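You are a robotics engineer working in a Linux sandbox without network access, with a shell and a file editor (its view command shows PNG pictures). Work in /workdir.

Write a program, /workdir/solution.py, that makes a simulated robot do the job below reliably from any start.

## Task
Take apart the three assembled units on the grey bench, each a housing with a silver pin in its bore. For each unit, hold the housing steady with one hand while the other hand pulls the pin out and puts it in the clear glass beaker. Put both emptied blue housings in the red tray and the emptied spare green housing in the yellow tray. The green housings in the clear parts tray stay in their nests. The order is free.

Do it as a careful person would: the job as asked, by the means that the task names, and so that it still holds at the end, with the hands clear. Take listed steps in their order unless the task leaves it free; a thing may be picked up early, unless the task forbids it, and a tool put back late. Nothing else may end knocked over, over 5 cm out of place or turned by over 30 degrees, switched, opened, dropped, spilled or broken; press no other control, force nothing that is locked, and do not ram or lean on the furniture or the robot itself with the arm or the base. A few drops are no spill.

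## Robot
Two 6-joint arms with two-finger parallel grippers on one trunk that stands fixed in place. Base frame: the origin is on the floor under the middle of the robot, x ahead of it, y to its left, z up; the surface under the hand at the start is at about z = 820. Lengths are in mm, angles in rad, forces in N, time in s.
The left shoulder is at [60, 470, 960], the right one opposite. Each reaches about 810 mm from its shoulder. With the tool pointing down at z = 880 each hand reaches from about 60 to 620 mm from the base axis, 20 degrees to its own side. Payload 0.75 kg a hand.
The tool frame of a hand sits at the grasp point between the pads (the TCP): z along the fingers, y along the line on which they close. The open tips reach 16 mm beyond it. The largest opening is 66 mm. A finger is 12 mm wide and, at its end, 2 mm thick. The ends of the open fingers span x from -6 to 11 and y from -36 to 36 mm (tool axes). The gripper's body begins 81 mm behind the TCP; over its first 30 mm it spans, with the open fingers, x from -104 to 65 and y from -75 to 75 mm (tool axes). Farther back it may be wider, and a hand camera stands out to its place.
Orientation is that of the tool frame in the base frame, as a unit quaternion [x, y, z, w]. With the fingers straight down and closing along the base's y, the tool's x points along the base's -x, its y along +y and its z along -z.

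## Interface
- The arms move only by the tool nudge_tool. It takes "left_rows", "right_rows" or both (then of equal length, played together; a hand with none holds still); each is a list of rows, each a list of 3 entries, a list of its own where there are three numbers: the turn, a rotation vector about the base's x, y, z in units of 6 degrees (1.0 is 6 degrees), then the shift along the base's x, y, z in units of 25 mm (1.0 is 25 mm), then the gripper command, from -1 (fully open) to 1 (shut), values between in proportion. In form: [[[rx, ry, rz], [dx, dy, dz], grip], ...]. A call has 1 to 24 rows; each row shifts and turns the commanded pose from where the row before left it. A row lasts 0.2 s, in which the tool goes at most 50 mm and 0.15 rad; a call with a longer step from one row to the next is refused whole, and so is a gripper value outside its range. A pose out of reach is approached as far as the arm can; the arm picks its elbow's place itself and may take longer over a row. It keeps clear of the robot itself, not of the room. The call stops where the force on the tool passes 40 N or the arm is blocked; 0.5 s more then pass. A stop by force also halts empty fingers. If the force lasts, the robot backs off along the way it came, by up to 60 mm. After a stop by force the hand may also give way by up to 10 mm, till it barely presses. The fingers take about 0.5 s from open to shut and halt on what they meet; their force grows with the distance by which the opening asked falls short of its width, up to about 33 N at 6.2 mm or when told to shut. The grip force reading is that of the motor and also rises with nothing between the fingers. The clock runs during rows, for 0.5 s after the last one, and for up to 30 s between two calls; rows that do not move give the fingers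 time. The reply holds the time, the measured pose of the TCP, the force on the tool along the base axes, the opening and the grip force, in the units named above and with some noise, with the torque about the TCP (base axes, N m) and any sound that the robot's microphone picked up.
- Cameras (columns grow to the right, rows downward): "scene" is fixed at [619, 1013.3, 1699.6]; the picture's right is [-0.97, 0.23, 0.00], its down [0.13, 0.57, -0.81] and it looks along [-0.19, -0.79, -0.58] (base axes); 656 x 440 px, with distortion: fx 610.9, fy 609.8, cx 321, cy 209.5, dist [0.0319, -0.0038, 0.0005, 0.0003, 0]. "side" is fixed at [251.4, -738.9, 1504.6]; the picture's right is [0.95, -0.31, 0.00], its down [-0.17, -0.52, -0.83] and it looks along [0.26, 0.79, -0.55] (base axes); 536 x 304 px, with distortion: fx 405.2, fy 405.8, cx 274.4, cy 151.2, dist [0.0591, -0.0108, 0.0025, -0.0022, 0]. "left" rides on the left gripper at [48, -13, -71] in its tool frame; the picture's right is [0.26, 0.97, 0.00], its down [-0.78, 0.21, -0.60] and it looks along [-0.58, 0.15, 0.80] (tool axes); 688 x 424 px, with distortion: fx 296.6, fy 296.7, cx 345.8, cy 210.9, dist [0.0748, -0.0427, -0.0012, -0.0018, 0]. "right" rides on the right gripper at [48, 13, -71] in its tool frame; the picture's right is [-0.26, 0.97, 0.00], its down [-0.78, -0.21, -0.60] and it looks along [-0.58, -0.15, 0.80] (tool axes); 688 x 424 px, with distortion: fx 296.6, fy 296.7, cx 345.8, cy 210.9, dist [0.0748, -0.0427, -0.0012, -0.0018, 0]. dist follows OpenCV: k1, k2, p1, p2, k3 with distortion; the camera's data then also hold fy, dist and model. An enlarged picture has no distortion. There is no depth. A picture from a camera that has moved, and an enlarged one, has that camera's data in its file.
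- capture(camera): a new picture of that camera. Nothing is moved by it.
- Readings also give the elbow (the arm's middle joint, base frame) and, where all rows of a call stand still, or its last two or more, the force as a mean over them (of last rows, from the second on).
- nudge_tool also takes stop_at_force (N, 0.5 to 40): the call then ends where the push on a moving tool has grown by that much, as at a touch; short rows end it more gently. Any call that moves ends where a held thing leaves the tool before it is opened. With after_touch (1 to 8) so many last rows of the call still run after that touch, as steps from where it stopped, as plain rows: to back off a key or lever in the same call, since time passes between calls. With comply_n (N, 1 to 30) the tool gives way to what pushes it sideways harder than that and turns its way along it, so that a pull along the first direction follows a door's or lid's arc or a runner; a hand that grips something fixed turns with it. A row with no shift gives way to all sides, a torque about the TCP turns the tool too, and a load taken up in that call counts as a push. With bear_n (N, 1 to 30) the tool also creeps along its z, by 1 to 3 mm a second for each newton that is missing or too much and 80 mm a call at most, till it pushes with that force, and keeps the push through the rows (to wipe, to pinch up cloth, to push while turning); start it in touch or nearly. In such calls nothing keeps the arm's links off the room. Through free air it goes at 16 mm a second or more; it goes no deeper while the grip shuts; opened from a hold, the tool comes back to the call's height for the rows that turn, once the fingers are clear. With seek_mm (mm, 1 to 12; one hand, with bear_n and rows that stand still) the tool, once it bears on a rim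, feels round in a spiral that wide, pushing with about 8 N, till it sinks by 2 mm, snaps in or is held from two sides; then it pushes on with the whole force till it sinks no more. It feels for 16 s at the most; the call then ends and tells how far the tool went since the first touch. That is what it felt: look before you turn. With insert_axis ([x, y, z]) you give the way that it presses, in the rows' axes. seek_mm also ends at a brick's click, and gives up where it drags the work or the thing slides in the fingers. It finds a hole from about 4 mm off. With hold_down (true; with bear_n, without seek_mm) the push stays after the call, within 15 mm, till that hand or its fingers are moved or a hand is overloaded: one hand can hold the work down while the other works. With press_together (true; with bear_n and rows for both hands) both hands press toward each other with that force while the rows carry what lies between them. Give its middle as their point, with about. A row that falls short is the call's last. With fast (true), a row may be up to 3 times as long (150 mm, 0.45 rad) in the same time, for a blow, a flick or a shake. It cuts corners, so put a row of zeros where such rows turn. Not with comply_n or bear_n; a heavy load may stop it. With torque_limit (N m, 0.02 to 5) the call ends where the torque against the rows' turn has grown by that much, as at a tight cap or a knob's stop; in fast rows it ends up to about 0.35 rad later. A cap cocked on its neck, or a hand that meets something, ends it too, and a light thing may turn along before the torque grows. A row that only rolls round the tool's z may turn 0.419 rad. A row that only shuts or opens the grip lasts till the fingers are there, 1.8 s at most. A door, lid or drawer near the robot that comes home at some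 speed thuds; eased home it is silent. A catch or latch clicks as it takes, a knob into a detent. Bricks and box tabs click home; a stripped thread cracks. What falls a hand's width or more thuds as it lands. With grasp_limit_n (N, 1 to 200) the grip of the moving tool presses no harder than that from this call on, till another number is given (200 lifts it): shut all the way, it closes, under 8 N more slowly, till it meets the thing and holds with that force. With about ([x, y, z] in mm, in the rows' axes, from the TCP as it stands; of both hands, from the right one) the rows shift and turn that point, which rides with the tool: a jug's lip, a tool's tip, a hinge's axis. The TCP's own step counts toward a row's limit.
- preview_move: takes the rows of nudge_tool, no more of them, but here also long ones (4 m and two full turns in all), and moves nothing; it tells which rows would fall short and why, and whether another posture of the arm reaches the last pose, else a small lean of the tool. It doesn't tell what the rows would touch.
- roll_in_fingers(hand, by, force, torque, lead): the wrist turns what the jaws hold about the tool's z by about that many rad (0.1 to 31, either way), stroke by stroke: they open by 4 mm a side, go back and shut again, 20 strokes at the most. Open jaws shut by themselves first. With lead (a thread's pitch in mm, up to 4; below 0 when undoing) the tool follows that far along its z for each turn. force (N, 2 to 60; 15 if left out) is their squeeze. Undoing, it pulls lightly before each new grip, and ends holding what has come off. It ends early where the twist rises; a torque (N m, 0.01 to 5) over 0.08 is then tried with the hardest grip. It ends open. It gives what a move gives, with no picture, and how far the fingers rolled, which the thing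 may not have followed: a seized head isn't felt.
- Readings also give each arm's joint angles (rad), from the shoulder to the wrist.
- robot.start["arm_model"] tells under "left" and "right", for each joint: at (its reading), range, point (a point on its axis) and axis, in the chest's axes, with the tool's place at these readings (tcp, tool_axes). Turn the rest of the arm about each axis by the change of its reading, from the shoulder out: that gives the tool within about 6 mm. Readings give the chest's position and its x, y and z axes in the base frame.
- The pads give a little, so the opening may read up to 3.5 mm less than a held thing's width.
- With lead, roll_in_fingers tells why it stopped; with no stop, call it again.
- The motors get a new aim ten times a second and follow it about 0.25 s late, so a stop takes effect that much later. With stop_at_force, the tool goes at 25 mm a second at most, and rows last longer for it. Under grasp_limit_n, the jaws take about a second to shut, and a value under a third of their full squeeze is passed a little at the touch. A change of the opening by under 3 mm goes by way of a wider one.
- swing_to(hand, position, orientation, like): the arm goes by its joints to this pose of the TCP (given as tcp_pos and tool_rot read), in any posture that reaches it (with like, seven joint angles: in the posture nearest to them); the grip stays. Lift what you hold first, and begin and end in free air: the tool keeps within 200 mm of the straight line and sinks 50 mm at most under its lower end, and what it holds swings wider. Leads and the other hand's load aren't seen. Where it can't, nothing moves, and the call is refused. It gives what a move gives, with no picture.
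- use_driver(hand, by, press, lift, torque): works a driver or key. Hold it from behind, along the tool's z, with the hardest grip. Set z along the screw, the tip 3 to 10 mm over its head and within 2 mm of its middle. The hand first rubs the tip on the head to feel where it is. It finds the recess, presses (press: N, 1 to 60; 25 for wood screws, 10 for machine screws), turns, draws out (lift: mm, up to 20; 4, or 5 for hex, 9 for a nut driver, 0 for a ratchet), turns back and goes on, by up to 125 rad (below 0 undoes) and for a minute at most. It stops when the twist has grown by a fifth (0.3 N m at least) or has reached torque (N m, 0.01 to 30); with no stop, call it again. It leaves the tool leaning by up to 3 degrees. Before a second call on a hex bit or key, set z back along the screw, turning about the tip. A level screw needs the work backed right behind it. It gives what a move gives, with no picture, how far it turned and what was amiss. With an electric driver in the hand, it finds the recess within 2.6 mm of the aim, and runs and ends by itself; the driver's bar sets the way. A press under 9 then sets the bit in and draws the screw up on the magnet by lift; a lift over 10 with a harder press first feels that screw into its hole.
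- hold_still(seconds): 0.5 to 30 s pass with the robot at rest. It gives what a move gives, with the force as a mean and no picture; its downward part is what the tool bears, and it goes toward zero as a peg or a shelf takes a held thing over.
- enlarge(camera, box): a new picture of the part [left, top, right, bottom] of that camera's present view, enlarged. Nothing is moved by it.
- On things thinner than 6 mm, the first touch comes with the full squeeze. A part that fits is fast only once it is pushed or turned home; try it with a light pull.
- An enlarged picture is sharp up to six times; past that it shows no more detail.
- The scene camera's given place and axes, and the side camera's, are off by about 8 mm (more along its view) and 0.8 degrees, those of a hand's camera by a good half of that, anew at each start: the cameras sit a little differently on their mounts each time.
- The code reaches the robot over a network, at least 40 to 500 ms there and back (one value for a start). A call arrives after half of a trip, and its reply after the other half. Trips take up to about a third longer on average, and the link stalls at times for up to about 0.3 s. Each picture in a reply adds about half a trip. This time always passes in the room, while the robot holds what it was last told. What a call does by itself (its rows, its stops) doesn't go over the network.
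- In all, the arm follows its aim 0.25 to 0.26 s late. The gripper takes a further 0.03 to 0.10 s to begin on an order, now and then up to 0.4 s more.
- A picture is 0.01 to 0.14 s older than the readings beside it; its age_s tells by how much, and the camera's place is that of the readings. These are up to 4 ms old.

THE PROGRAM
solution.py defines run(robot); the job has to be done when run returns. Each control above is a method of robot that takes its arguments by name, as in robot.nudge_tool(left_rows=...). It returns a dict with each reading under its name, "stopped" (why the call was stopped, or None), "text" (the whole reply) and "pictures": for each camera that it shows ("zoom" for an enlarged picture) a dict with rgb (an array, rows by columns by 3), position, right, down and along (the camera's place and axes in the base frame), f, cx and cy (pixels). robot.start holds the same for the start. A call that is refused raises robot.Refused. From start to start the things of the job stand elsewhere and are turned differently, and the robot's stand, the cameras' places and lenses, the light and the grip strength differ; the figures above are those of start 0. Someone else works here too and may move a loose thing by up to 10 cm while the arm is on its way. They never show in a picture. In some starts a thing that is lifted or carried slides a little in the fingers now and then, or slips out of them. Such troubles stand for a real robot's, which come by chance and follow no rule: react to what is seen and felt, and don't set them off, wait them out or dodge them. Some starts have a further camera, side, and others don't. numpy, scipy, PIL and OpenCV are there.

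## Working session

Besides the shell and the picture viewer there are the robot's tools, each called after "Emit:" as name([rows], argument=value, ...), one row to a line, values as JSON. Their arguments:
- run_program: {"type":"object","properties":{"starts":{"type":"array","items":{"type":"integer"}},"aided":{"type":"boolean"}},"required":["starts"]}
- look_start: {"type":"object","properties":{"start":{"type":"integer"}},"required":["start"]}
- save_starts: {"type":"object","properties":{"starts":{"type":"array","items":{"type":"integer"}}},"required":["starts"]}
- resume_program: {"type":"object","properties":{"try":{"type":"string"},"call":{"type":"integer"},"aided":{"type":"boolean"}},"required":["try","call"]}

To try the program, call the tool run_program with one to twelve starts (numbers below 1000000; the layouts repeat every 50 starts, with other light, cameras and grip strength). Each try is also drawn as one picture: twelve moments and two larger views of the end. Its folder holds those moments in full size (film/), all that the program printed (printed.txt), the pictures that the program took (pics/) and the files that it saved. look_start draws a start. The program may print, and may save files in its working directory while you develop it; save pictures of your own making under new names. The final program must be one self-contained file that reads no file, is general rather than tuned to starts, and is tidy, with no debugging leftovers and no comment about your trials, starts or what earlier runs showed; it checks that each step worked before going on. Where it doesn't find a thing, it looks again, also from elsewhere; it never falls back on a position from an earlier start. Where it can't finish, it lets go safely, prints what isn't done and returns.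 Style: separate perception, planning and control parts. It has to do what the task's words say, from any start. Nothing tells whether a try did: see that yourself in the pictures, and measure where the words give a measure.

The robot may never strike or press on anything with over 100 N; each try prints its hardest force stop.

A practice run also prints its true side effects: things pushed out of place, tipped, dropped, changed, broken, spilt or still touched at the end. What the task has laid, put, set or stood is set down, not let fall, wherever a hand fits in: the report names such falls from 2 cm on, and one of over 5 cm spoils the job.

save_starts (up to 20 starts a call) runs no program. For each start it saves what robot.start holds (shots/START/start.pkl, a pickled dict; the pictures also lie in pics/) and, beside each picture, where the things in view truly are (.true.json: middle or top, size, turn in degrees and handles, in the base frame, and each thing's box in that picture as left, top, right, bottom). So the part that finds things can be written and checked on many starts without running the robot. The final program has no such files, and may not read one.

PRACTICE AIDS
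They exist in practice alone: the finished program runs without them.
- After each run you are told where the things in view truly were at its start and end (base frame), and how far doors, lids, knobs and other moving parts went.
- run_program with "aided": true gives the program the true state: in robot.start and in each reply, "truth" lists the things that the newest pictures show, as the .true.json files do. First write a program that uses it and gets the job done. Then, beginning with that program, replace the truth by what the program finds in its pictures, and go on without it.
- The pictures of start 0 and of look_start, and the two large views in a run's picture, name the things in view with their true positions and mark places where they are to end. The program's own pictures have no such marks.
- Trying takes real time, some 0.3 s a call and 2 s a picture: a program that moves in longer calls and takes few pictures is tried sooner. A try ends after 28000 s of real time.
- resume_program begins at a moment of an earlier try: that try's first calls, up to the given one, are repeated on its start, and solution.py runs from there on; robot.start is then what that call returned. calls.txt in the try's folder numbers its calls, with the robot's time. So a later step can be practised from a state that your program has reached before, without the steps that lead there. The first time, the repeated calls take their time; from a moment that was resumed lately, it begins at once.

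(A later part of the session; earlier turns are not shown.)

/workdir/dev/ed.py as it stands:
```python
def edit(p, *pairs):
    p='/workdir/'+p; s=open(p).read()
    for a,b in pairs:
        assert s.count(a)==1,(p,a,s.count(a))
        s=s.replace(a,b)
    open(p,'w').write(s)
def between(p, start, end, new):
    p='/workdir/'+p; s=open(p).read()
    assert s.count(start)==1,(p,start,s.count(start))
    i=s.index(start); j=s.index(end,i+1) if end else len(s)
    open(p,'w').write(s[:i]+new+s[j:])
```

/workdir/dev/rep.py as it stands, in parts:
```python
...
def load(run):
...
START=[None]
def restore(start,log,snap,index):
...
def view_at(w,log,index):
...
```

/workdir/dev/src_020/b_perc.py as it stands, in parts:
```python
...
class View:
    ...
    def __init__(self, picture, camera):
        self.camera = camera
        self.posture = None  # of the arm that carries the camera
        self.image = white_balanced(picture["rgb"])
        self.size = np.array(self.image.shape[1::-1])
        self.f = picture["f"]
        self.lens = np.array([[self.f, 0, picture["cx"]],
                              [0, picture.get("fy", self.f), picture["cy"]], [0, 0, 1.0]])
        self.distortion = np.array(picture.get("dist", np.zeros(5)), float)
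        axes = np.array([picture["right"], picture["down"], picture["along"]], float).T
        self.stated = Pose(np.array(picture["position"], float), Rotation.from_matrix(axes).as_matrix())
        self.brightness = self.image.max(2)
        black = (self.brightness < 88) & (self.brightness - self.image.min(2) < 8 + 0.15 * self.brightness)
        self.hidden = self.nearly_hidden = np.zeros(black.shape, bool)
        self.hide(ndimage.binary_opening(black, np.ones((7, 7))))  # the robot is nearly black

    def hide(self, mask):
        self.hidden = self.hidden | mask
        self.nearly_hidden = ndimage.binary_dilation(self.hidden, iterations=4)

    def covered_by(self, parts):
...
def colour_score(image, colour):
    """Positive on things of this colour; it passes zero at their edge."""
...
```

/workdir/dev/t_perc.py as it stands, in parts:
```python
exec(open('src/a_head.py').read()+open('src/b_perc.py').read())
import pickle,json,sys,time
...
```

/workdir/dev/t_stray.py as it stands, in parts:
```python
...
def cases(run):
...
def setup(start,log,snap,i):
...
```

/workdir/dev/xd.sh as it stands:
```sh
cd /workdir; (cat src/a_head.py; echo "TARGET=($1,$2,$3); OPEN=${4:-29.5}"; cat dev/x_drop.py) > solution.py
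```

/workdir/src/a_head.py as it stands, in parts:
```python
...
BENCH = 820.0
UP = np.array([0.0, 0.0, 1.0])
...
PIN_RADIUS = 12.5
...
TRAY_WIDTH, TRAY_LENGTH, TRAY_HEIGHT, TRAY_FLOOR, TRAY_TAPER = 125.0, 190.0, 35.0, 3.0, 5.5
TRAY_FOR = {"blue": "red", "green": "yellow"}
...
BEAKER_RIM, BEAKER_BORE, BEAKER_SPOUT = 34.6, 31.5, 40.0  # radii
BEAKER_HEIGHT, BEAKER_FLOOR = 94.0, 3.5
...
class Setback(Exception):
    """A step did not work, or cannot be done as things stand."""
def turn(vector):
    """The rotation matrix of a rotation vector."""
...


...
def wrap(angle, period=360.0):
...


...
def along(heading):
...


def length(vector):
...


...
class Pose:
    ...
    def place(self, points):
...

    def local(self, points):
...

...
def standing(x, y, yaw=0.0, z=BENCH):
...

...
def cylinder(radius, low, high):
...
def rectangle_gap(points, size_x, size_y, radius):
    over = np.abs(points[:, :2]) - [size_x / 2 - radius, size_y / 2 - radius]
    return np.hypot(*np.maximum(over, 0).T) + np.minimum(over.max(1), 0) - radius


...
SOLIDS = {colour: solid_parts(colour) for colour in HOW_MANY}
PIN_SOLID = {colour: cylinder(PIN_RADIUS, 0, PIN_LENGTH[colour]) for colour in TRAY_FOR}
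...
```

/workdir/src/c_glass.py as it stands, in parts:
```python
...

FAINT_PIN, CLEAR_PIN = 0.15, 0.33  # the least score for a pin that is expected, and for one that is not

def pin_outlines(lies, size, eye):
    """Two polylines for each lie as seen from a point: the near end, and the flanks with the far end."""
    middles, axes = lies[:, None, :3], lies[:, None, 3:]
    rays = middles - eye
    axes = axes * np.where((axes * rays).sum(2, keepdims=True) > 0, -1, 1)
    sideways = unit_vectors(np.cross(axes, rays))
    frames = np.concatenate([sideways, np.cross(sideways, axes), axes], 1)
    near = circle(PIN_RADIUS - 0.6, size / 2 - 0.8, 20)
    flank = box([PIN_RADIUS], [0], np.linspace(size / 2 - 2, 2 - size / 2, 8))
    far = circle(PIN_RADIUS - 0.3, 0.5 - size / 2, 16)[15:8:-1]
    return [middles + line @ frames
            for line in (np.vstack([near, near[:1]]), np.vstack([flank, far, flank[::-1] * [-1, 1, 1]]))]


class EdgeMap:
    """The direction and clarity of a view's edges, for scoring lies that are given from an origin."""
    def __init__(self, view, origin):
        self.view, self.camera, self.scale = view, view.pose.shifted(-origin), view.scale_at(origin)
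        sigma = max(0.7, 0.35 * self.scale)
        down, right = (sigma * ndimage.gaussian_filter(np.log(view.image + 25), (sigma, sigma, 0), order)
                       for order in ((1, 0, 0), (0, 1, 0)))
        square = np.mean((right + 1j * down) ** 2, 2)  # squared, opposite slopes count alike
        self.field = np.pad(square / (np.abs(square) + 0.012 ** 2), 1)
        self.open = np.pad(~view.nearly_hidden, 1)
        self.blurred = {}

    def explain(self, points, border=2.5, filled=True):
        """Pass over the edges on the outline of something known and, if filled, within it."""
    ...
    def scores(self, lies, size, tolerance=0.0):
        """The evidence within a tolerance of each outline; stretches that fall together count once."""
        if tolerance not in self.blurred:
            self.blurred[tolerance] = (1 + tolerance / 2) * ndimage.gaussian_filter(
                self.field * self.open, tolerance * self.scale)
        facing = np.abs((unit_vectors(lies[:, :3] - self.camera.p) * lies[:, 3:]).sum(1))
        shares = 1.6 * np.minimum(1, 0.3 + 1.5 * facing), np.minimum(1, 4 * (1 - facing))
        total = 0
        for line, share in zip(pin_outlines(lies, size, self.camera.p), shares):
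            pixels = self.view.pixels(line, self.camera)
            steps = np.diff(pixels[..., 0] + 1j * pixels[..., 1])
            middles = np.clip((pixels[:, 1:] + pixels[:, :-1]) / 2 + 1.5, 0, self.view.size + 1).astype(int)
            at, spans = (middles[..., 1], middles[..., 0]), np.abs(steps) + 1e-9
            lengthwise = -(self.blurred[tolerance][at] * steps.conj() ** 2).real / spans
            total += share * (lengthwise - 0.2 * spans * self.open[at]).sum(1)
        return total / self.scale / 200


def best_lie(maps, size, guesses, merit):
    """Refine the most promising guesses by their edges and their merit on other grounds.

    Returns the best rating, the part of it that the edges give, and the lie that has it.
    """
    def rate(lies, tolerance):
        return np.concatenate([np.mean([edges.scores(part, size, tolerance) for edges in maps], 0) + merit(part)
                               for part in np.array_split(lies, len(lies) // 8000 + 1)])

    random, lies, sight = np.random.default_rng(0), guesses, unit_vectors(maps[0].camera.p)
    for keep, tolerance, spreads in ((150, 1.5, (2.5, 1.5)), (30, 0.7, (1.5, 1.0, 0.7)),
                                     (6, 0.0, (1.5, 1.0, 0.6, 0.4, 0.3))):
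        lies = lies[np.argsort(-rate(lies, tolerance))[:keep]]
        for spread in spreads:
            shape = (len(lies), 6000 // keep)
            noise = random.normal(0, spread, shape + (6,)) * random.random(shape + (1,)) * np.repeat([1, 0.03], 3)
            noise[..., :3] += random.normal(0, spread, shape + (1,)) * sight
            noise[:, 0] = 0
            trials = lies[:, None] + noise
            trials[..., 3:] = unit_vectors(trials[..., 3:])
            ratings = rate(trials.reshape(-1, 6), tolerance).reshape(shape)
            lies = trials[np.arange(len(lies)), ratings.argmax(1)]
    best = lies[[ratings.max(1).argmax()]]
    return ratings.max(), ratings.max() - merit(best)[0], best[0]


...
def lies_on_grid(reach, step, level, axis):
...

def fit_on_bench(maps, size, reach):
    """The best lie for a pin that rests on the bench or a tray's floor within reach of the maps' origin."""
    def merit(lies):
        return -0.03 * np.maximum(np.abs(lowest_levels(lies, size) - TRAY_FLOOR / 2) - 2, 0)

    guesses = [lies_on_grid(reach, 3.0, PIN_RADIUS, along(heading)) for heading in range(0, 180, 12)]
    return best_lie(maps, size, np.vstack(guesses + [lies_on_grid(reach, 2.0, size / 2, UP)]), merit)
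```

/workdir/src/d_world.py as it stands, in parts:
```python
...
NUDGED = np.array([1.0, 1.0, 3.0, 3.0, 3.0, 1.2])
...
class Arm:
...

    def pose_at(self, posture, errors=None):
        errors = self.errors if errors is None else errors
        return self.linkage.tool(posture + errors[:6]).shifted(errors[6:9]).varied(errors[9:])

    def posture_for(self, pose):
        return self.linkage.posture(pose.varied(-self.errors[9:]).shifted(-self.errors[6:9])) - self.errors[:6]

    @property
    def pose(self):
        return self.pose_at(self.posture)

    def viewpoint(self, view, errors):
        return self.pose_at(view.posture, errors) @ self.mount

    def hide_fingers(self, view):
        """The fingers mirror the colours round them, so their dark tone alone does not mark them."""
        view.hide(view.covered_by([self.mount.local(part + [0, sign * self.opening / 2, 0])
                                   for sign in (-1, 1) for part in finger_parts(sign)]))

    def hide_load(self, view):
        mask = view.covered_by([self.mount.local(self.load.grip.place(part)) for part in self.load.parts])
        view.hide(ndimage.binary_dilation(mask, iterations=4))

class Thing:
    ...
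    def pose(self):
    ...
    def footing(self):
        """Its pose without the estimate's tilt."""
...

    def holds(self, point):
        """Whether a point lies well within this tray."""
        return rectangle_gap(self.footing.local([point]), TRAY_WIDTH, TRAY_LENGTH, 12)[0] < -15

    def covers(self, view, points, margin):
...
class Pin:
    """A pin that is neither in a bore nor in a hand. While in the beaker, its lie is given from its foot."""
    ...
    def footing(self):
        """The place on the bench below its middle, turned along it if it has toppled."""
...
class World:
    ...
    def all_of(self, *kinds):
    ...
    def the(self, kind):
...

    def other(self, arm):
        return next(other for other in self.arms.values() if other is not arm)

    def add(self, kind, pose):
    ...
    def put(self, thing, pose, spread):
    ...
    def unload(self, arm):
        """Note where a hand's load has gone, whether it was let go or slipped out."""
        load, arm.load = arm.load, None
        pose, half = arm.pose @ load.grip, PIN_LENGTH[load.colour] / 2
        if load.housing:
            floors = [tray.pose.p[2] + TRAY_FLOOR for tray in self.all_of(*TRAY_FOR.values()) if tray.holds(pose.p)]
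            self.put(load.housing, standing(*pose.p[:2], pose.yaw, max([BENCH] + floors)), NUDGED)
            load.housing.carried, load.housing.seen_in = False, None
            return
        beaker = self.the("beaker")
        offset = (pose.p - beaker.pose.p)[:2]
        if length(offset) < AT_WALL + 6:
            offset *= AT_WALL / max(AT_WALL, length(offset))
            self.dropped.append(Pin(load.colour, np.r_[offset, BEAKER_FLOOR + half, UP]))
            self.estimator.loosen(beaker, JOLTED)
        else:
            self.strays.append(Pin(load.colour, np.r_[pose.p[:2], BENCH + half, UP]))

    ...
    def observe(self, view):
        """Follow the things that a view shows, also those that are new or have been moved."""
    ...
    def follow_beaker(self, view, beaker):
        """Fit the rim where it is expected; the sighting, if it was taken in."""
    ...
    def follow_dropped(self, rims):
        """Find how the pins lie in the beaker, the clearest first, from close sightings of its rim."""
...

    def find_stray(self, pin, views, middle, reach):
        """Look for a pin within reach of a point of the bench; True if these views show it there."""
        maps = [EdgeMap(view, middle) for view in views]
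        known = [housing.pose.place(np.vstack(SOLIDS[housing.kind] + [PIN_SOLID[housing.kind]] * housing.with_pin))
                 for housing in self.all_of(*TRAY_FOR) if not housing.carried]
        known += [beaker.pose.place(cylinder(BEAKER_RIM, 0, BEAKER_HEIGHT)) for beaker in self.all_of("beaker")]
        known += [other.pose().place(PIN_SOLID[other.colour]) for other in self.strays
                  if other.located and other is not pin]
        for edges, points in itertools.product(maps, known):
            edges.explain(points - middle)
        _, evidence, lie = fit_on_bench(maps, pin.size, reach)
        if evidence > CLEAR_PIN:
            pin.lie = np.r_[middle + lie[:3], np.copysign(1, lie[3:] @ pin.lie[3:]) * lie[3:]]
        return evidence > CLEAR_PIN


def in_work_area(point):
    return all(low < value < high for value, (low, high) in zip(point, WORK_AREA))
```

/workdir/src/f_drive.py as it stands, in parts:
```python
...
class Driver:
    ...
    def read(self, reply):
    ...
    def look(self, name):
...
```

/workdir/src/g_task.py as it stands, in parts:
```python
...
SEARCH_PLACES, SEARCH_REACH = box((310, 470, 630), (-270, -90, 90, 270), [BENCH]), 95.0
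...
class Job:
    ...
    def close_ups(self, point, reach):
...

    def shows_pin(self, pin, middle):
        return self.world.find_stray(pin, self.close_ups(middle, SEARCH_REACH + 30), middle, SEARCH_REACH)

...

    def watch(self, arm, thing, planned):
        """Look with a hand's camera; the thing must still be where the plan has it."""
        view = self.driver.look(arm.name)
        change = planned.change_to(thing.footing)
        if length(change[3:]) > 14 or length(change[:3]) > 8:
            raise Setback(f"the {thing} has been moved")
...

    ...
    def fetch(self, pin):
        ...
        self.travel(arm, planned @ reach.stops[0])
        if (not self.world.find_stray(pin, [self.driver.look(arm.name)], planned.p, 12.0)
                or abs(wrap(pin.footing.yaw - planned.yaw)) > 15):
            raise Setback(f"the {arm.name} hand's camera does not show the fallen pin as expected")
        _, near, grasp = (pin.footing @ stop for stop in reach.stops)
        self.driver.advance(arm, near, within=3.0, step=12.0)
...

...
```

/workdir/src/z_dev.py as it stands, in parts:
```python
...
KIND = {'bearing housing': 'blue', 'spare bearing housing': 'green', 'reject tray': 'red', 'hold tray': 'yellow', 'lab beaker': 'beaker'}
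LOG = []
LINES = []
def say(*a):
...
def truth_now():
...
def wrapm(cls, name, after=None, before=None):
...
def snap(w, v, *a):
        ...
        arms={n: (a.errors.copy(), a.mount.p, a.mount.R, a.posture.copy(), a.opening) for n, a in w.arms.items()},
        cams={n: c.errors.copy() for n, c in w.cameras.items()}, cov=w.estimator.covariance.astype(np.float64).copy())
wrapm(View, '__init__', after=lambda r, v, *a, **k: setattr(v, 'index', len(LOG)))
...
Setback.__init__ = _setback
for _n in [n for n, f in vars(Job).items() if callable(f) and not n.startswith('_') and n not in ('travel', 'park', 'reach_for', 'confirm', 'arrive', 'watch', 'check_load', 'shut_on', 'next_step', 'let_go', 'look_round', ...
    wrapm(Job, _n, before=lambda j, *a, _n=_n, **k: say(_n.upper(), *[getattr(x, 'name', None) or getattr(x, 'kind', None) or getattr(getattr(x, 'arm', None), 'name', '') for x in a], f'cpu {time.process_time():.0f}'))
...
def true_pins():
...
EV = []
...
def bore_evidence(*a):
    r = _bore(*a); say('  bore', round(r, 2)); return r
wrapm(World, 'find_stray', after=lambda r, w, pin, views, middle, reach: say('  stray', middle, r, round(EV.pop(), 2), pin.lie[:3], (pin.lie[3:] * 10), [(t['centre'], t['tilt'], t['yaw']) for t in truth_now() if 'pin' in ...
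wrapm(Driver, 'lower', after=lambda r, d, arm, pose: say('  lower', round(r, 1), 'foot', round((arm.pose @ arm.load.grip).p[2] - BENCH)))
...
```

```bash
cd /workdir; cp -r src dev/src_022; python - <<'EOF'
import sys; sys.path.insert(0,'dev')
from ed import *
edit('src/b_perc.py',
('''        self.hidden = self.nearly_hidden = np.zeros(black.shape, bool)
        self.hide(ndimage.binary_opening(black, np.ones((7, 7))))  # the robot is nearly black

    def hide(self, mask):
        self.hidden = self.hidden | mask
        self.nearly_hidden = ndimage.binary_dilation(self.hidden, iterations=4)
''','''        self.hidden = ndimage.binary_opening(black, np.ones((7, 7)))  # the robot is nearly black
        self.shadows = ndimage.binary_fill_holes(~self.hidden) & self.hidden  # it never appears as an island
        self.hide(self.hidden & ~self.shadows)

    def hide(self, mask):
        self.hidden, self.shadows = self.hidden | mask, self.shadows & ~mask
        self.nearly_hidden = ndimage.binary_dilation(self.hidden, iterations=4)
'''))
edit('src/c_glass.py',
('''        self.open = np.pad(~view.nearly_hidden, 1)
''','''        self.open = np.pad(~ndimage.binary_dilation(view.hidden & ~view.shadows, iterations=4), 1)
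'''),
('''    """Two polylines for each lie as seen from a point: the near end, and the flanks with the far end."""''',
 '''    """Polylines for each lie as seen from a point: the near end, the flanks with the far end, and a gleam."""'''),
('''    return [middles + line @ frames
            for line in (np.vstack([near, near[:1]]), np.vstack([flank, far, flank[::-1] * [-1, 1, 1]]))]
''','''    gleams = [flank[1:-1] @ turn([0, 0, angle]) for angle in (55, 90, 125)]
    return [middles + line @ frames
            for line in [np.vstack([near, near[:1]]), np.vstack([flank, far, flank[::-1] * [-1, 1, 1]])] + gleams]
'''),
('''        shares = 1.6 * np.minimum(1, 0.3 + 1.5 * facing), np.minimum(1, 4 * (1 - facing))
''','''        sidelong = np.minimum(1, 4 * (1 - facing))
        shares = [1.6 * np.minimum(1, 0.3 + 1.5 * facing), sidelong] + [GLEAM * sidelong] * 3 * bool(GLEAM)
'''),
('FAINT_PIN, CLEAR_PIN =','GLEAM = 0.0\nFAINT_PIN, CLEAR_PIN ='),
('''def best_lie(maps, size, guesses, merit):''','''def best_lie(maps, size, guesses, merit, freedom=1.0):'''),
('''            noise[:, 0] = 0
            trials = lies[:, None] + noise
''','''            noise[:, 0] = 0
            trials = lies[:, None] + noise * freedom
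'''),
)
between('src/c_glass.py','def fit_on_bench(',None,'''def fit_on_bench(maps, size, reach):
    """The best lie for a pin that lies or stands on the bench within reach of the maps' origin."""
    lying = np.vstack([lies_on_grid(reach, 3.0, PIN_RADIUS, along(heading)) for heading in range(0, 180, 12)])
    kinds = (lying, [1, 1, 0, 1, 1, 0]), (lies_on_grid(reach, 2.0, size / 2, UP), [1, 1, 0, 0, 0, 0])
    return max((best_lie(maps, size, guesses, lambda lies: np.zeros(len(lies)), np.array(freedom))
                for guesses, freedom in kinds), key=lambda fit: fit[0])


''')
between('src/d_world.py','        known = [housing.pose.place(np.vstack(SOLIDS[housing.kind] +','        known += [other.pose()','''        known = [thing.pose.place(part) for thing in self.things if not thing.carried for part in thing.parts]
''')
edit('src/d_world.py',('''    @property
    def occluder(self):''','''    @property
    def parts(self):
        if self.kind == "beaker":
            return [cylinder(BEAKER_RIM, 0, BEAKER_HEIGHT)]
        return SOLIDS[self.kind] + [PIN_SOLID[self.kind]] if self.with_pin else SOLIDS[self.kind]

    @property
    def occluder(self):'''))
EOF
cat > dev/t_stray2.py <<'EOF'
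exec(open('/workdir/dev/t_stray.py').read().split("if __name__")[0])
exec(os.environ.get('SET',''))
res=[]
for run in sys.argv[1:]:
    start,log,snap,cs=cases(run); seen=set()
    for i,m in cs:
        w,views,pins=setup(start,log,snap,i); hand=len(views)==1
        reach=12.0 if hand else SEARCH_REACH
        near=[t for t in pins if np.abs(np.array(t['centre'][:2])-m[:2]).max()<reach+(6 if hand else 0)]
        key=(hand and i,tuple(tuple(np.round(np.array(t['centre'][:2])/10)) for t in near) or tuple(np.round(m/30)))
        if key in seen: continue
        seen.add(key)
        if not hand: views=views[:int(os.environ.get('NV',2))]
        col='green' if near and 'short' in near[0]['name'] else 'blue'
        pin=Pin(col,np.r_[m,UP]); w.strays=[]; CLEAR_PIN=-1; t0=time.time()
        w.find_stray(pin,views,m,reach); ev=float(LINES[-1].split('True')[1].split()[0])
        offs=[]
        for th in w.things:
            c=[t for t in truth_now() if KIND.get(t['name'])==th.kind and th.kind!='beaker' and not th.carried and length(np.array(t['centre'][:2])-th.pose.p[:2])<15]
            if c: offs.append(th.pose.p[:2]-c[0]['centre'][:2])
        off=np.mean(offs,0) if offs else np.zeros(2)
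        d=min((pin.lie[:2]-off-t['centre'][:2] for t in pins),key=length,default=np.array([99.,99]))
        ok=length(d)<14
        res.append((ok,bool(near),ev))
        if near or ok or ev>float(os.environ.get('SHOW',0.2)): print(run[-7:],i,'hand' if hand else 'fix ',m[:2],'TRUE' if ok else 'MISS' if near else 'false',ev,pin.lie[:3],'up' if abs(pin.lie[5])>.9 else '', (round(d@pin.lie[3:5],1),round(float(np.cross(pin.lie[3:],np.r_[d,0])[2]),1)) if ok else '',f'{time.time()-t0:.0f}s',flush=True)
print('true',sorted(e for o,n,e in res if o)); print('false',sorted(e for o,n,e in res if not o)[::-1][:20])
EOF
export OMP_NUM_THREADS=1; R="022_start50 022_start52 022_start54 022_start56 022_start58 022_start59"
(SET="GLEAM=0" timeout 560 python dev/t_stray2.py $R > dev/p0.txt 2>&1 &
SET="GLEAM=0.7" SHOW=0.3 timeout 560 python dev/t_stray2.py $R > dev/p1.txt 2>&1; wait); sed 's/np.float64//g' dev/p0.txt; sed 's/np.float64//g' dev/p1.txt
```

```text
start50 52 fix  [ 361.3 -125. ] TRUE 0.08 [360.8 -94.1 832.5]  ((-1.5), 0.6) 4s
start50 162 fix  [363.9  11.4] TRUE 0.11 [360.5 -92.4 832.5]  ((-0.7), 1.5) 4s
start50 173 hand [360.  -94.6] TRUE 0.05 [360.  -90.9 832.5]  ((0.8), 1.8) 1s
start50 198 hand [359.4 -94.3] TRUE 0.22 [360.3 -95.  832.5]  ((-2.8), 1.3) 1s
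start50 505 fix  [361.9 130.8] TRUE 0.12 [397.  167.5 832.5]  ((2.3), 2.0) 4s
start50 509 fix  [470.  90.] TRUE 0.07 [397.1 171.2 832.5]  ((6.0), 1.8) 3s
start52 106 fix  [490.1   8.5] TRUE 0.02 [480.9  17.  832.5]  ((1.8), -0.4) 4s
start52 112 hand [481.5  17.4] TRUE 0.11 [478.6  18.1 832.5]  ((4.4), 0.6) 1s
start52 252 fix  [470. 270.] false 0.25 [551.7 366.3 848.5] up  4s
start52 260 fix  [630. 270.] false 0.23 [552.1 366.9 848.5] up  4s
start54 52 fix  [470.  90.] MISS 0.12 [546.7 123.5 832.5]   5s
start54 151 fix  [453.4 -32.3] TRUE 0.11 [447.   47.6 832.5]  ((0.2), 2.2) 5s
start54 158 hand [447.2  47.4] TRUE 0.1 [447.   48.6 832.5]  ((1.3), 2.1) 2s
start54 296 fix  [630. 270.] false 0.26 [610.5 316.  848.5] up  3s
start56 54 fix  [521.9 -28.6] TRUE 0.04 [489.5 -37.3 832.5]  ((0.7), 0.0) 3s
start56 61 hand [489.6 -37.1] MISS 0.0 [477.6 -49.1 832.5]   1s
start56 74 fix  [499.3  -8.9] MISS 0.53 [479.2 -49.8 848.5] up  3s
start56 80 hand [479.2 -52.3] false 0.76 [478.5 -51.4 848.5] up  1s
start56 93 fix  [479.2 -60. ] TRUE 0.07 [ 446.1 -101.2  832.5]  ((-1.1), -0.2) 3s
start56 100 hand [ 444.1 -101. ] TRUE 0.24 [ 445.4 -100.   832.5]  ((-0.0), -0.0) 1s
start56 116 hand [ 444.4 -101.2] TRUE 0.27 [ 444.9 -100.1  832.5]  ((0.1), 0.6) 1s
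start58 193 fix  [465.3  35.2] TRUE 0.04 [408.6  64.6 832.5]  ((1.4), -1.1) 3s
start58 199 fix  [310.  90.] TRUE 0.04 [408.7  64.5 832.5]  ((1.3), -1.0) 3s
start58 207 fix  [470. 270.] false 0.21 [560.8 363.4 848.5] up  4s
start58 217 fix  [561.1 367.4] false 0.21 [554.2 435.2 832.5]   4s
start59 53 fix  [543.9  33.2] TRUE 0.05 [516.3  65.7 832.5]  ((1.6), -1.1) 4s
start59 59 hand [516.8  65.5] TRUE 0.05 [513.9  66.4 832.5]  ((3.2), 0.1) 1s
start59 244 fix  [366.5 192.1] TRUE 0.08 [357.4 217.5 832.5]  ((0.5), 1.8) 3s
start59 251 hand [357.  218.5] TRUE 0.12 [361.3 218.7 832.5]  ((1.5), -2.2) 1s
start59 265 fix  [365.2 191.4] TRUE 0.14 [377.9 217.2 832.5]  ((1.3), 2.2) 3s
start59 272 hand [377.9 217.1] TRUE 0.13 [381.2 217.6 832.5]  ((1.6), -1.2) 1s
start59 287 hand [377.8 217. ] TRUE 0.14 [381.1 219.2 832.5]  ((3.1), -1.3) 1s
true [0.02, 0.04, 0.04, 0.04, 0.05, 0.05, 0.05, 0.07, 0.07, 0.08, 0.08, 0.1, 0.11, 0.11, 0.11, 0.12, 0.12, 0.13, 0.14, 0.14, 0.22, 0.24, 0.27]
false [0.76, 0.53, 0.26, 0.25, 0.23, 0.21, 0.21, 0.18, 0.17, 0.17, 0.16, 0.15, 0.15, 0.15, 0.15, 0.14, 0.14, 0.14, 0.13, 0.12]
start50 52 fix  [ 361.3 -125. ] TRUE 0.2 [360.8 -94.1 832.5]  ((-1.5), 0.6) 5s
start50 56 fix  [470. -90.] TRUE 0.21 [360.8 -94.1 832.5]  ((-1.6), 0.6) 5s
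start50 162 fix  [363.9  11.4] TRUE 0.2 [360.5 -93.5 832.5]  ((-1.7), 1.5) 5s
start50 173 hand [360.  -94.6] TRUE 0.1 [359.9 -90.9 832.5]  ((0.8), 1.8) 2s
start50 198 hand [359.4 -94.3] TRUE 0.29 [360.3 -95.  832.5]  ((-2.8), 1.3) 2s
start50 505 fix  [361.9 130.8] TRUE 0.16 [397.  167.6 832.5]  ((2.3), 2.0) 5s
start50 509 fix  [470.  90.] TRUE 0.13 [397.1 171.2 832.5]  ((6.0), 1.9) 4s
start52 106 fix  [490.1   8.5] TRUE 0.02 [480.8  17.  832.5]  ((1.8), -0.4) 5s
start52 112 hand [481.5  17.4] TRUE 0.14 [478.7  18.1 832.5]  ((4.3), 0.5) 2s
start54 52 fix  [470.  90.] MISS 0.12 [546.7 123.4 832.5]   6s
start54 151 fix  [453.4 -32.3] TRUE 0.17 [446.7  47.5 832.5]  ((0.2), 2.5) 5s
start54 158 hand [447.2  47.4] TRUE 0.1 [447.5  48.6 832.5]  ((1.1), 1.7) 2s
start56 54 fix  [521.9 -28.6] TRUE 0.03 [489.5 -37.4 832.5]  ((0.7), 0.0) 5s
start56 61 hand [489.6 -37.1] MISS 0.0 [477.6 -49.1 832.5]   2s
start56 74 fix  [499.3  -8.9] MISS 0.51 [478.7 -48.7 848.5] up  5s
start56 80 hand [479.2 -52.3] false 0.73 [478.5 -51.4 848.5] up  1s
start56 93 fix  [479.2 -60. ] TRUE 0.07 [ 446.1 -101.2  832.5]  ((-1.1), -0.2) 5s
start56 100 hand [ 444.1 -101. ] TRUE 0.26 [ 445.4 -100.3  832.5]  ((-0.3), 0.1) 1s
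start56 116 hand [ 444.4 -101.2] TRUE 0.3 [ 444.9 -100.1  832.5]  ((0.1), 0.6) 1s
start58 193 fix  [465.3  35.2] TRUE 0.02 [408.4  65.3 832.5]  ((1.9), -1.5) 4s
start58 199 fix  [310.  90.] TRUE 0.02 [408.7  64.5 832.5]  ((1.3), -1.0) 5s
start59 53 fix  [543.9  33.2] TRUE 0.04 [517.1  65.1 832.5]  ((0.6), -1.3) 4s
start59 59 hand [516.8  65.5] TRUE 0.1 [514.   66.4 832.5]  ((3.2), 0.0) 1s
start59 244 fix  [366.5 192.1] TRUE 0.08 [357.3 217.8 832.5]  ((0.8), 1.9) 4s
start59 251 hand [357.  218.5] TRUE 0.12 [361.3 219.1 832.5]  ((2.0), -2.2) 1s
start59 265 fix  [365.2 191.4] TRUE 0.14 [377.8 217.3 832.5]  ((1.4), 2.3) 4s
start59 272 hand [377.9 217.1] TRUE 0.14 [381.6 217.3 832.5]  ((1.3), -1.6) 1s
start59 287 hand [377.8 217. ] TRUE 0.14 [377.8 217.2 832.5]  ((1.4), 2.3) 1s
true [0.02, 0.02, 0.02, 0.03, 0.04, 0.07, 0.08, 0.1, 0.1, 0.1, 0.12, 0.13, 0.14, 0.14, 0.14, 0.14, 0.16, 0.17, 0.2, 0.2, 0.21, 0.26, 0.29, 0.3]
false [0.73, 0.51, 0.19, 0.18, 0.14, 0.14, 0.14, 0.13, 0.13, 0.12, 0.12, 0.12, 0.12, 0.11, 0.1, 0.1, 0.09, 0.09, 0.09, 0.09]
```

```bash
cd /workdir; python - <<'EOF'
import sys; sys.path.insert(0,'dev')
from ed import *
edit('src/z_dev.py',("round(EV.pop(), 2), pin.lie[:3]","round(max(EV.pop(), EV.pop()), 2), pin.lie[:3]"))
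edit('dev/t_stray2.py',("if near or ok or ev>","if (near and not ok) or (ok and ev<float(os.environ.get('LOW',0.6))) or not ok and ev>"))
EOF
export OMP_NUM_THREADS=1; R="022_start50 022_start52 022_start54 022_start56 022_start58 022_start59"
(SET="GLEAM=0" LOW=0.4 SHOW=0.25 timeout 560 python dev/t_stray2.py $R > dev/p0.txt 2>&1 &
SET="GLEAM=0.7" SHOW=0.35 timeout 560 python dev/t_stray2.py $R > dev/p1.txt 2>&1; wait); sed 's/np.float64//g' dev/p0.txt; sed 's/np.float64//g' dev/p1.txt
```

```text
start50 52 fix  [ 361.3 -125. ] TRUE 0.36 [360.8 -94.1 832.5]  ((-1.5), 0.6) 4s
start50 60 fix  [ 470. -270.] false 0.27 [ 560.8 -315.1  832.5]   4s
start50 68 fix  [ 630. -270.] false 0.27 [ 561.6 -303.2  832.5]   3s
start50 78 fix  [ 582.4 -274. ] false 0.27 [ 561.8 -315.9  832.5]   3s
start50 98 fix  [ 586.  -273.7] false 0.26 [ 561.8 -316.3  832.5]   3s
start50 509 fix  [470.  90.] TRUE 0.39 [397.1 171.2 832.5]  ((6.0), 1.8) 3s
start54 52 fix  [470.  90.] MISS 0.2 [546.7 123.5 832.5]   3s
start54 296 fix  [630. 270.] false 0.26 [610.5 316.  848.5] up  3s
start56 61 hand [489.6 -37.1] MISS 0.0 [477.6 -49.1 832.5]   1s
start56 74 fix  [499.3  -8.9] MISS 0.53 [479.2 -49.8 848.5] up  3s
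start56 80 hand [479.2 -52.3] false 0.76 [478.5 -51.4 848.5] up  1s
start56 326 fix  [ 630. -270.] false 0.26 [ 566.1 -360.5  832.5]   3s
start58 385 fix  [ 470. -270.] false 0.29 [ 550.8 -268.9  832.5]   3s
start58 393 fix  [ 630. -270.] false 0.32 [ 547.4 -331.2  832.5]   3s
start59 251 hand [357.  218.5] TRUE 0.39 [361.3 218.7 832.5]  ((1.5), -2.2) 1s
start59 410 fix  [ 470. -270.] false 0.34 [ 564.3 -260.5  832.5]   3s
start59 418 fix  [ 630. -270.] false 0.3 [ 564.9 -260.   832.5]   3s
true [0.36, 0.39, 0.39, 0.4, 0.41, 0.41, 0.41, 0.42, 0.42, 0.44, 0.44, 0.47, 0.47, 0.48, 0.52, 0.53, 0.54, 0.58, 0.59, 0.6, 0.66, 0.71, 0.74]
false [0.76, 0.53, 0.34, 0.32, 0.3, 0.29, 0.27, 0.27, 0.27, 0.26, 0.26, 0.26, 0.25, 0.24, 0.24, 0.23, 0.23, 0.22, 0.21, 0.21]
start50 52 fix  [ 361.3 -125. ] TRUE 0.51 [360.8 -94.1 832.5]  ((-1.5), 0.6) 5s
start50 56 fix  [470. -90.] TRUE 0.5 [360.8 -94.1 832.5]  ((-1.6), 0.6) 4s
start50 162 fix  [363.9  11.4] TRUE 0.59 [360.5 -93.5 832.5]  ((-1.7), 1.5) 5s
start50 505 fix  [361.9 130.8] TRUE 0.57 [397.  167.6 832.5]  ((2.3), 2.0) 5s
start50 509 fix  [470.  90.] TRUE 0.51 [397.1 171.2 832.5]  ((6.0), 1.9) 4s
start54 52 fix  [470.  90.] MISS 0.2 [546.7 123.4 832.5]   4s
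start56 61 hand [489.6 -37.1] MISS 0.0 [477.6 -49.1 832.5]   2s
start56 74 fix  [499.3  -8.9] MISS 0.51 [478.7 -48.7 848.5] up  5s
start56 80 hand [479.2 -52.3] false 0.73 [478.5 -51.4 848.5] up  1s
start58 393 fix  [ 630. -270.] false 0.4 [ 547.7 -331.3  832.5]   4s
true [0.5, 0.51, 0.51, 0.57, 0.59, 0.6, 0.61, 0.63, 0.63, 0.65, 0.66, 0.68, 0.68, 0.69, 0.71, 0.73, 0.77, 0.78, 0.8, 0.83, 0.87, 0.9, 0.95, 0.96]
false [0.73, 0.51, 0.4, 0.33, 0.33, 0.32, 0.31, 0.3, 0.28, 0.25, 0.24, 0.24, 0.23, 0.23, 0.23, 0.23, 0.23, 0.22, 0.21, 0.21]
```

```bash
cd /workdir; cat > dev/t_pin3.py <<'EOF'
# summary of beaker pin finder errors
exec(open('/workdir/dev/rep.py').read())
exec(os.environ.get('SET',''))
errs=[];evs=[]
for d in sorted(sum([glob.glob(f'/workdir/runs/{r}*') for r in sys.argv[1:]],[])):
    start,log,snap=load(d); START[0]=start
    for i,(name,kw,e) in enumerate(log,1):
        if name!='enlarge' or log[i-2][0]!='capture' or i-1 not in snap or kw['camera']!='scene': continue
        S=snap[i-1]
        if not S['pins'][0] or all(p[2] for p in S['pins'][0]): continue
        VERBOSE=False
        w,v=restore(start,log,snap,i-1); w.observe(v); b=w.the('beaker')
        rims=[w.follow_beaker(view_at(w,log,k),b) for k in (i,i+1)[:int(os.environ.get('NV',2))] if log[k-1][0]=='enlarge']
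        LOG[:]=log[:i+1]; EV.clear()
        if not any(rims): continue
        w.follow_dropped(list(filter(None,rims)))
        T=[np.array(p[0]) for p in true_pins() or [] if length(p[0][:2])<40]
        if len(T)!=len(w.dropped): continue
        e=[round(min(length(p.lie[:3]-t) for p in w.dropped)) for t in T]; errs+=e
        if max(e)>6 or not all(p.located for p in w.dropped): print(d[-11:],i,e,[p.located for p in w.dropped],LINES[-1].split(') ')[-1][-150:] if 0 else '')
print(len(errs),'median',np.median(errs),'>4:',sum(np.array(errs)>4),'>8:',sum(np.array(errs)>8))
EOF
export OMP_NUM_THREADS=1; 
(SET="GLEAM=0" timeout 570 python dev/t_pin3.py 021 022 > dev/p0.txt 2>&1 &
SET="GLEAM=0.7" timeout 570 python dev/t_pin3.py 021 022 > dev/p1.txt 2>&1; wait); cat dev/p0.txt dev/p1.txt
```

```text
52 median 1.0 >4: 0 >8: 0
52 median 1.0 >4: 0 >8: 0
```

```bash
cd /workdir; export OMP_NUM_THREADS=1; 
(NV=1 SET="GLEAM=0" timeout 570 python dev/t_pin3.py 021 022 > dev/p0.txt 2>&1 &
NV=1 SET="GLEAM=0.7" timeout 570 python dev/t_pin3.py 021 022 > dev/p1.txt 2>&1; wait); cat dev/p0.txt dev/p1.txt; grep -h bore runs/02[12]*/trace.txt | cut -c1-30 | tr '\n' ' '
```

```text
021_start25 296 [20, 1] [True, True] 
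021_start28 257 [2, 2, 7] [True, True, True] 
022_start52 211 [14, 1, 34] [True, True, True] 
022_start58 308 [26, 11] [True, True] 
47 median 2.0 >4: 7 >8: 5
021_start25 296 [16, 1] [True, True] 
022_start58 308 [22, 15] [True, True] 
47 median 2.0 >4: 4 >8: 3
[49]   bore 0.54 [50]   bore -0.12 [160]   bore -0.14 [290]   bore -0.09 [322]   bore -0.09 [354]   bore -0.09 [386]   bore -0.08 [503]   bore -0.1 [535]   bore -0.1 [53]   bore 0.52 [242]   bore 0.09 [263]   bore 0.05 
```

```bash
cd /workdir; python - <<'EOF'
import sys; sys.path.insert(0,'dev')
from ed import *
edit('src/c_glass.py',
('GLEAM = 0.0\nFAINT_PIN, CLEAR_PIN = 0.15, 0.33','FAINT_PIN, CLEAR_PIN = 0.15, 0.44'),
('''sidelong] + [GLEAM * sidelong] * 3 * bool(GLEAM)''','''sidelong] + [0.7 * sidelong] * 3'''),
('''the flanks with the far end, and a gleam."""''','''the flanks with the far end, and 3 gleams."""'''))
between('src/c_glass.py','def fit_on_bench(',None,'''def fit_on_bench(maps, size, reach, floor):
    """The best lie for a pin that lies or stands within reach of the maps' origin, on a floor of given levels."""
    lying = np.vstack([lies_on_grid(reach, 3.0, PIN_RADIUS, along(heading)) for heading in range(0, 180, 12)])
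    fits = []
    for guesses, freedom in ((lying, [1, 1, 0, 1, 1, 0]), (lies_on_grid(reach, 2.0, size / 2, UP), [1, 1, 0, 0, 0, 0])):
        guesses[:, 2] += floor(guesses[:, :3])
        fits.append(best_lie(maps, size, guesses, lambda lies: np.zeros(len(lies)), np.array(freedom)))
    return max(fits, key=lambda fit: fit[0])


''')
between('src/d_world.py','    def find_stray(','def in_work_area','''    def find_stray(self, pin, views, middle, reach):
        """Look for a pin within reach of a point of the bench; True if these views show it there."""
        maps = [EdgeMap(view, middle) for view in views]
        known = [(other.pose().place(PIN_SOLID[other.colour]), True) for other in self.strays
                 if other.located and other is not pin]
        known += [(thing.pose.place(part), filled) for thing in self.things if not thing.carried
                  for part, filled in thing.outlines(through_glass=reach < PIN_RADIUS * 2)]
        for edges, (points, filled) in itertools.product(maps, known):
            edges.explain(points - middle, filled=filled)
        _, evidence, lie = fit_on_bench(maps, pin.size, reach, lambda points: self.floor(middle + points) - BENCH)
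        if evidence > CLEAR_PIN:
            pin.lie = np.r_[middle + lie[:3], np.copysign(1, lie[3:] @ pin.lie[3:]) * lie[3:]]
        return evidence > CLEAR_PIN


''')
between('src/d_world.py','''    @property
    def parts(self):
        if self.kind == "beaker":''','''    @property
    def occluder''','''    def outlines(self, through_glass):
        """Convex shapes whose edges it shows, each with whether nothing else can be made out within it."""
        if self.sort == "beaker":
            return [(cylinder(BEAKER_RIM, 0, BEAKER_HEIGHT), not through_glass)]
        if self.sort == "tray":
            return [(ring, False) for ring in np.split(SOLIDS[self.kind][0], 3)[::2]]
        return [(part, True) for part in SOLIDS[self.kind] + [PIN_SOLID[self.kind]] * self.with_pin]

''')
edit('src/d_world.py',('''    def holds(self, point):
        """Whether a point lies well within this tray."""
        return rectangle_gap(self.footing.local([point]), TRAY_WIDTH, TRAY_LENGTH, 12)[0] < -15
''','''    def holds(self, points):
        """Whether points lie well within this tray."""
        return rectangle_gap(self.footing.local(points), TRAY_WIDTH, TRAY_LENGTH, 12) < -15
'''),
('''    def other(self, arm):''','''    def floor(self, points):
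        """The level of the bench or of a tray's floor under these points."""
        return BENCH + TRAY_FLOOR * sum(tray.holds(points) for tray in self.all_of(*TRAY_FOR.values()))

    def other(self, arm):'''),
('''            floors = [tray.pose.p[2] + TRAY_FLOOR for tray in self.all_of(*TRAY_FOR.values()) if tray.holds(pose.p)]
            self.put(load.housing, standing(*pose.p[:2], pose.yaw, max([BENCH] + floors)), NUDGED)
''','''            self.put(load.housing, standing(*pose.p[:2], pose.yaw, self.floor(pose.p)), NUDGED)
'''))
edit('src/a_head.py',('''    over = np.abs(points[:, :2]) - [size_x / 2 - radius, size_y / 2 - radius]
    return np.hypot(*np.maximum(over, 0).T) + np.minimum(over.max(1), 0) - radius''','''    over = np.abs(points[..., :2]) - [size_x / 2 - radius, size_y / 2 - radius]
    return np.hypot(*np.maximum(over, 0).T) + np.minimum(over.max(-1), 0) - radius'''))
EOF
export OMP_NUM_THREADS=1; R="022_start50 022_start52 022_start54 022_start56 022_start58 022_start59"
(NV=2 LOW=0.55 SHOW=0.36 timeout 570 python dev/t_stray2.py $R > dev/p0.txt 2>&1 &
NV=1 LOW=0.5 SHOW=0.4 timeout 570 python dev/t_stray2.py $R > dev/p1.txt 2>&1; wait); sed 's/np.float64//g' dev/p0.txt; sed 's/np.float64//g' dev/p1.txt
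```

```text
start50 52 fix  [ 361.3 -125. ] TRUE 0.51 [360.8 -94.1 832.5]  ((-1.5), 0.6) 7s
start50 56 fix  [470. -90.] TRUE 0.5 [360.8 -94.1 832.5]  ((-1.6), 0.6) 6s
start50 509 fix  [470.  90.] TRUE 0.51 [397.1 171.2 832.5]  ((6.0), 1.8) 4s
start52 258 fix  [630.  90.] false 0.37 [585.4 190.1 832.5]   4s
start54 50 fix  [537.4  37.2] TRUE 0.49 [564.6 142.8 835.5]  ((-0.0), -12.9) 4s
start56 74 fix  [499.3  -8.9] MISS 0.51 [478.7 -48.7 848.5] up  7s
start56 80 hand [479.2 -52.3] false 0.73 [478.5 -51.4 848.5] up  2s
start58 393 fix  [ 630. -270.] false 0.4 [ 547.7 -331.3  832.5]   6s
true [0.49, 0.5, 0.51, 0.51, 0.57, 0.6, 0.6, 0.61, 0.61, 0.62, 0.63, 0.63, 0.64, 0.65, 0.66, 0.68, 0.68, 0.69, 0.71, 0.73, 0.77, 0.78, 0.8, 0.83, 0.87, 0.9, 0.95, 0.95, 0.96]
false [0.73, 0.51, 0.4, 0.37, 0.36, 0.33, 0.33, 0.33, 0.32, 0.32, 0.32, 0.31, 0.31, 0.3, 0.3, 0.3, 0.3, 0.29, 0.28, 0.28]
start50 52 fix  [ 361.3 -125. ] TRUE 0.42 [365.9 -87.8 832.5]  ((4.6), -4.7) 4s
start50 56 fix  [470. -90.] TRUE 0.41 [365.  -88.1 832.5]  ((4.3), -3.9) 4s
start50 68 fix  [ 630. -270.] false 0.49 [ 702.1 -353.5  832.5]   3s
start52 252 fix  [470. 270.] false 0.41 [559.1 315.3 832.5]   2s
start56 74 fix  [499.3  -8.9] MISS 0.59 [479.3 -50.4 848.5] up  2s
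start56 80 hand [479.2 -52.3] false 0.73 [478.5 -51.4 848.5] up  1s
start56 326 fix  [ 630. -270.] false 0.47 [ 656.2 -185.8  832.5]   2s
start56 328 fix  [630. -90.] false 0.51 [ 660.8 -188.5  832.5]   2s
start58 201 fix  [630.  90.] false 0.56 [672.  152.3 832.5]   5s
start58 393 fix  [ 630. -270.] false 0.5 [ 547.  -361.   832.5]   4s
start59 418 fix  [ 630. -270.] false 0.53 [ 629.9 -191.1  832.5]   4s
true [0.41, 0.42, 0.53, 0.55, 0.64, 0.65, 0.66, 0.66, 0.68, 0.68, 0.71, 0.71, 0.74, 0.75, 0.76, 0.76, 0.78, 0.78, 0.79, 0.8, 0.82, 0.83, 0.85, 0.87, 0.88, 0.9, 0.95, 0.95, 0.96]
false [0.73, 0.59, 0.56, 0.53, 0.51, 0.5, 0.49, 0.47, 0.41, 0.4, 0.4, 0.39, 0.39, 0.38, 0.38, 0.38, 0.37, 0.36, 0.36, 0.36]
```

```bash
cd /workdir; python - <<'EOF'
import sys; sys.path.insert(0,'dev')
from ed import *
edit('src/c_glass.py',
('FAINT_PIN, CLEAR_PIN = 0.15, 0.44  # the least score for a pin that is expected, and for one that is not',
 'FAINT_PIN, CLEAR_PIN, SURE_PIN = 0.15, 0.42, 0.6  # the scores that show a pin where expected, elsewhere, beyond doubt'),
('''        self.field = np.pad(square / (np.abs(square) + 0.012 ** 2), 1)
''','''        on_tray = np.any([colour_score(view.image, colour) > 0 for colour in TRAY_FOR.values()], 0)
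        self.field = np.pad(square / (np.abs(square) + 0.012 ** 2) * ~ndimage.binary_erosion(on_tray, iterations=2), 1)
'''))
between('src/d_world.py','    def outlines(self','''    @property
    def occluder''','''    @property
    def parts(self):
        if self.sort == "beaker":
            return [cylinder(BEAKER_RIM, 0, BEAKER_HEIGHT)]
        return SOLIDS[self.kind] + [PIN_SOLID[self.kind]] if self.with_pin else SOLIDS[self.kind]

''')
between('src/d_world.py','    def find_stray(','def in_work_area','''    def fit_stray(self, pin, views, middle, reach, opaque=("housing", "beaker")):
        """The evidence for a pin within reach of a point of the bench, and the lie that it would have."""
        maps = [EdgeMap(view, middle) for view in views]
        known = [(thing.pose.place(part), thing.sort in opaque)
                 for thing in self.things if not thing.carried for part in thing.parts]
        known += [(other.pose().place(PIN_SOLID[other.colour]), True) for other in self.strays
                  if other.located and other is not pin]
        for edges, (points, filled) in itertools.product(maps, known):
            edges.explain(points - middle, filled=filled)
        _, evidence, lie = fit_on_bench(maps, pin.size, reach, lambda points: self.floor(middle + points) - BENCH)
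        return evidence, np.r_[middle + lie[:3], np.copysign(1, lie[3:] @ pin.lie[3:]) * lie[3:]]


''')
between('src/g_task.py','    def shows_pin(','    def watch(','''    def search_round(self, pin, places):
        """Look round these places of the bench for a pin; True if it was found."""
        best, found = CLEAR_PIN, False
        for middle in places:
            evidence, lie = self.world.fit_stray(pin, self.close_ups(middle, SEARCH_REACH + 30), middle, SEARCH_REACH)
            if evidence > best:
                best, found, pin.lie = evidence, True, lie
            if evidence > SURE_PIN:
                break
        return found

    def look_beside_beaker(self, pin):
        """A pin that does not show in the beaker is hidden behind the others, unless it lies outside."""
        if self.search_round(pin, [self.world.the("beaker").footing.p]):
            self.world.dropped.remove(pin)
            self.world.strays.append(pin)
        pin.located = True

    def search_for(self, pin):
        """Look for a fallen pin in the bore below where it slipped, then farther and farther round."""
        place = pin.footing.p
        for housing in self.world.all_of(pin.colour):
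            if (not housing.with_pin and length(housing.pose.p - place) < 40
                    and bore_evidence(self.close_ups(housing.pose.p + 30 * UP, 85), housing) > CLEAR_PIN):
                housing.with_pin = True
                self.world.strays.remove(pin)
                return
        pin.located = self.search_round(pin, [place] + sorted(SEARCH_PLACES, key=lambda other: length(other - place)))

''')
edit('src/g_task.py',('''        if (not self.world.find_stray(pin, [self.driver.look(arm.name)], planned.p, 12.0)
                or abs(wrap(pin.footing.yaw - planned.yaw)) > 15):
            raise Setback(f"the {arm.name} hand's camera does not show the fallen pin as expected")
''','''        evidence, lie = self.world.fit_stray(pin, [self.driver.look(arm.name)], planned.p, 12.0, ("housing",))
        if evidence < 2 * FAINT_PIN or lie[3:] @ pin.lie[3:] < 0.96:
            raise Setback(f"the {arm.name} hand's camera does not show the fallen pin as expected")
        pin.lie = lie
'''))
edit('src/z_dev.py',("wrapm(World, 'find_stray', after=lambda r, w, pin, views, middle, reach: say('  stray', middle, r, round(max(EV.pop(), EV.pop()), 2), pin.lie[:3], (pin.lie[3:] * 10), [(t['centre'], t['tilt'], t['yaw']) for t in truth_now() if 'pin' in t['name']] if r else ''))",
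"wrapm(World, 'fit_stray', after=lambda r, w, pin, views, middle, *a: say('  stray', middle, round(r[0], 2), r[1][:3], (r[1][3:] * 10), [(t['centre'], t['tilt'], t['yaw']) for t in truth_now() if 'pin' in t['name']] if r[0] > .4 else ''))"),
("'shows_pin'","'search_round'"))
edit('dev/t_stray2.py',("""w.find_stray(pin,views,m,reach); ev=float(LINES[-1].split('True')[1].split()[0])""","""ev,pin.lie=w.fit_stray(pin,views,m,reach,*([('housing',)] if hand else [])); ev=round(float(ev),2)"""))
EOF
export OMP_NUM_THREADS=1; R="022_start50 022_start52 022_start54 022_start56 022_start58 022_start59"
(NV=2 LOW=0.5 SHOW=0.36 timeout 570 python dev/t_stray2.py $R > dev/p0.txt 2>&1 &
NV=1 LOW=0.5 SHOW=0.38 timeout 570 python dev/t_stray2.py $R > dev/p1.txt 2>&1; wait); sed 's/np.float64//g' dev/p0.txt; sed 's/np.float64//g' dev/p1.txt
```

```text
start50 505 fix  [361.9 130.8] TRUE 0.46 [397.6 168.3 832.5]  ((3.1), 1.4) 5s
start50 509 fix  [470.  90.] TRUE 0.4 [378.2  40.5 832.5]  ((-6.7), 1.1) 5s
start54 50 fix  [537.4  37.2] TRUE 0.22 [565.6 143.3 835.5]  ((0.5), -12.5) 6s
start54 52 fix  [470.  90.] TRUE 0.49 [561.8 157.8 835.5]  ((-1.1), 2.3) 6s
start54 288 fix  [470. 270.] TRUE 0.25 [562.7 167.  832.5]  ((1.4), 12.2) 6s
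start54 296 fix  [630. 270.] TRUE 0.26 [563.3 167.1 832.5]  ((2.0), 12.3) 5s
start56 74 fix  [499.3  -8.9] MISS 0.51 [478.7 -48.7 848.5] up  6s
start56 80 hand [479.2 -52.3] false 0.73 [478.5 -51.4 848.5] up  2s
start58 393 fix  [ 630. -270.] false 0.4 [ 547.7 -331.3  832.5]   5s
true [0.22, 0.25, 0.26, 0.4, 0.46, 0.49, 0.5, 0.51, 0.59, 0.6, 0.61, 0.63, 0.63, 0.65, 0.66, 0.68, 0.68, 0.69, 0.71, 0.73, 0.77, 0.78, 0.8, 0.83, 0.87, 0.9, 0.95, 0.95, 0.96]
false [0.73, 0.51, 0.4, 0.33, 0.33, 0.32, 0.31, 0.3, 0.28, 0.28, 0.25, 0.24, 0.24, 0.23, 0.23, 0.22, 0.21, 0.21, 0.2, 0.2]
start50 52 fix  [ 361.3 -125. ] TRUE 0.42 [365.9 -87.8 832.5]  ((4.6), -4.7) 2s
start50 56 fix  [470. -90.] TRUE 0.41 [365.  -88.1 832.5]  ((4.3), -3.9) 3s
start50 68 fix  [ 630. -270.] false 0.49 [ 702.3 -354.1  832.5]   2s
start54 288 fix  [470. 270.] TRUE 0.42 [562.5 166.9 832.5]  ((1.7), 12.1) 2s
start54 296 fix  [630. 270.] TRUE 0.39 [563.8 168.  832.5]  ((2.3), 13.2) 2s
start56 74 fix  [499.3  -8.9] MISS 0.59 [479.3 -50.4 848.5] up  2s
start56 80 hand [479.2 -52.3] false 0.73 [478.5 -51.4 848.5] up  1s
start56 326 fix  [ 630. -270.] false 0.39 [ 563.5 -360.2  832.5]   3s
start56 332 fix  [630. 270.] false 0.39 [622.9 275.3 832.5]   3s
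start58 393 fix  [ 630. -270.] false 0.5 [ 547.  -360.9  832.5]   3s
start59 410 fix  [ 470. -270.] false 0.46 [ 564.3 -260.6  832.5]   2s
start59 418 fix  [ 630. -270.] false 0.46 [ 565.  -256.7  832.5]   2s
true [0.39, 0.41, 0.42, 0.42, 0.5, 0.52, 0.55, 0.65, 0.66, 0.66, 0.66, 0.68, 0.68, 0.71, 0.76, 0.78, 0.78, 0.79, 0.8, 0.82, 0.83, 0.85, 0.87, 0.88, 0.9, 0.95, 0.95, 0.96]
false [0.73, 0.59, 0.5, 0.49, 0.46, 0.46, 0.39, 0.39, 0.38, 0.37, 0.36, 0.36, 0.35, 0.34, 0.34, 0.34, 0.32, 0.3, 0.29, 0.28]
```

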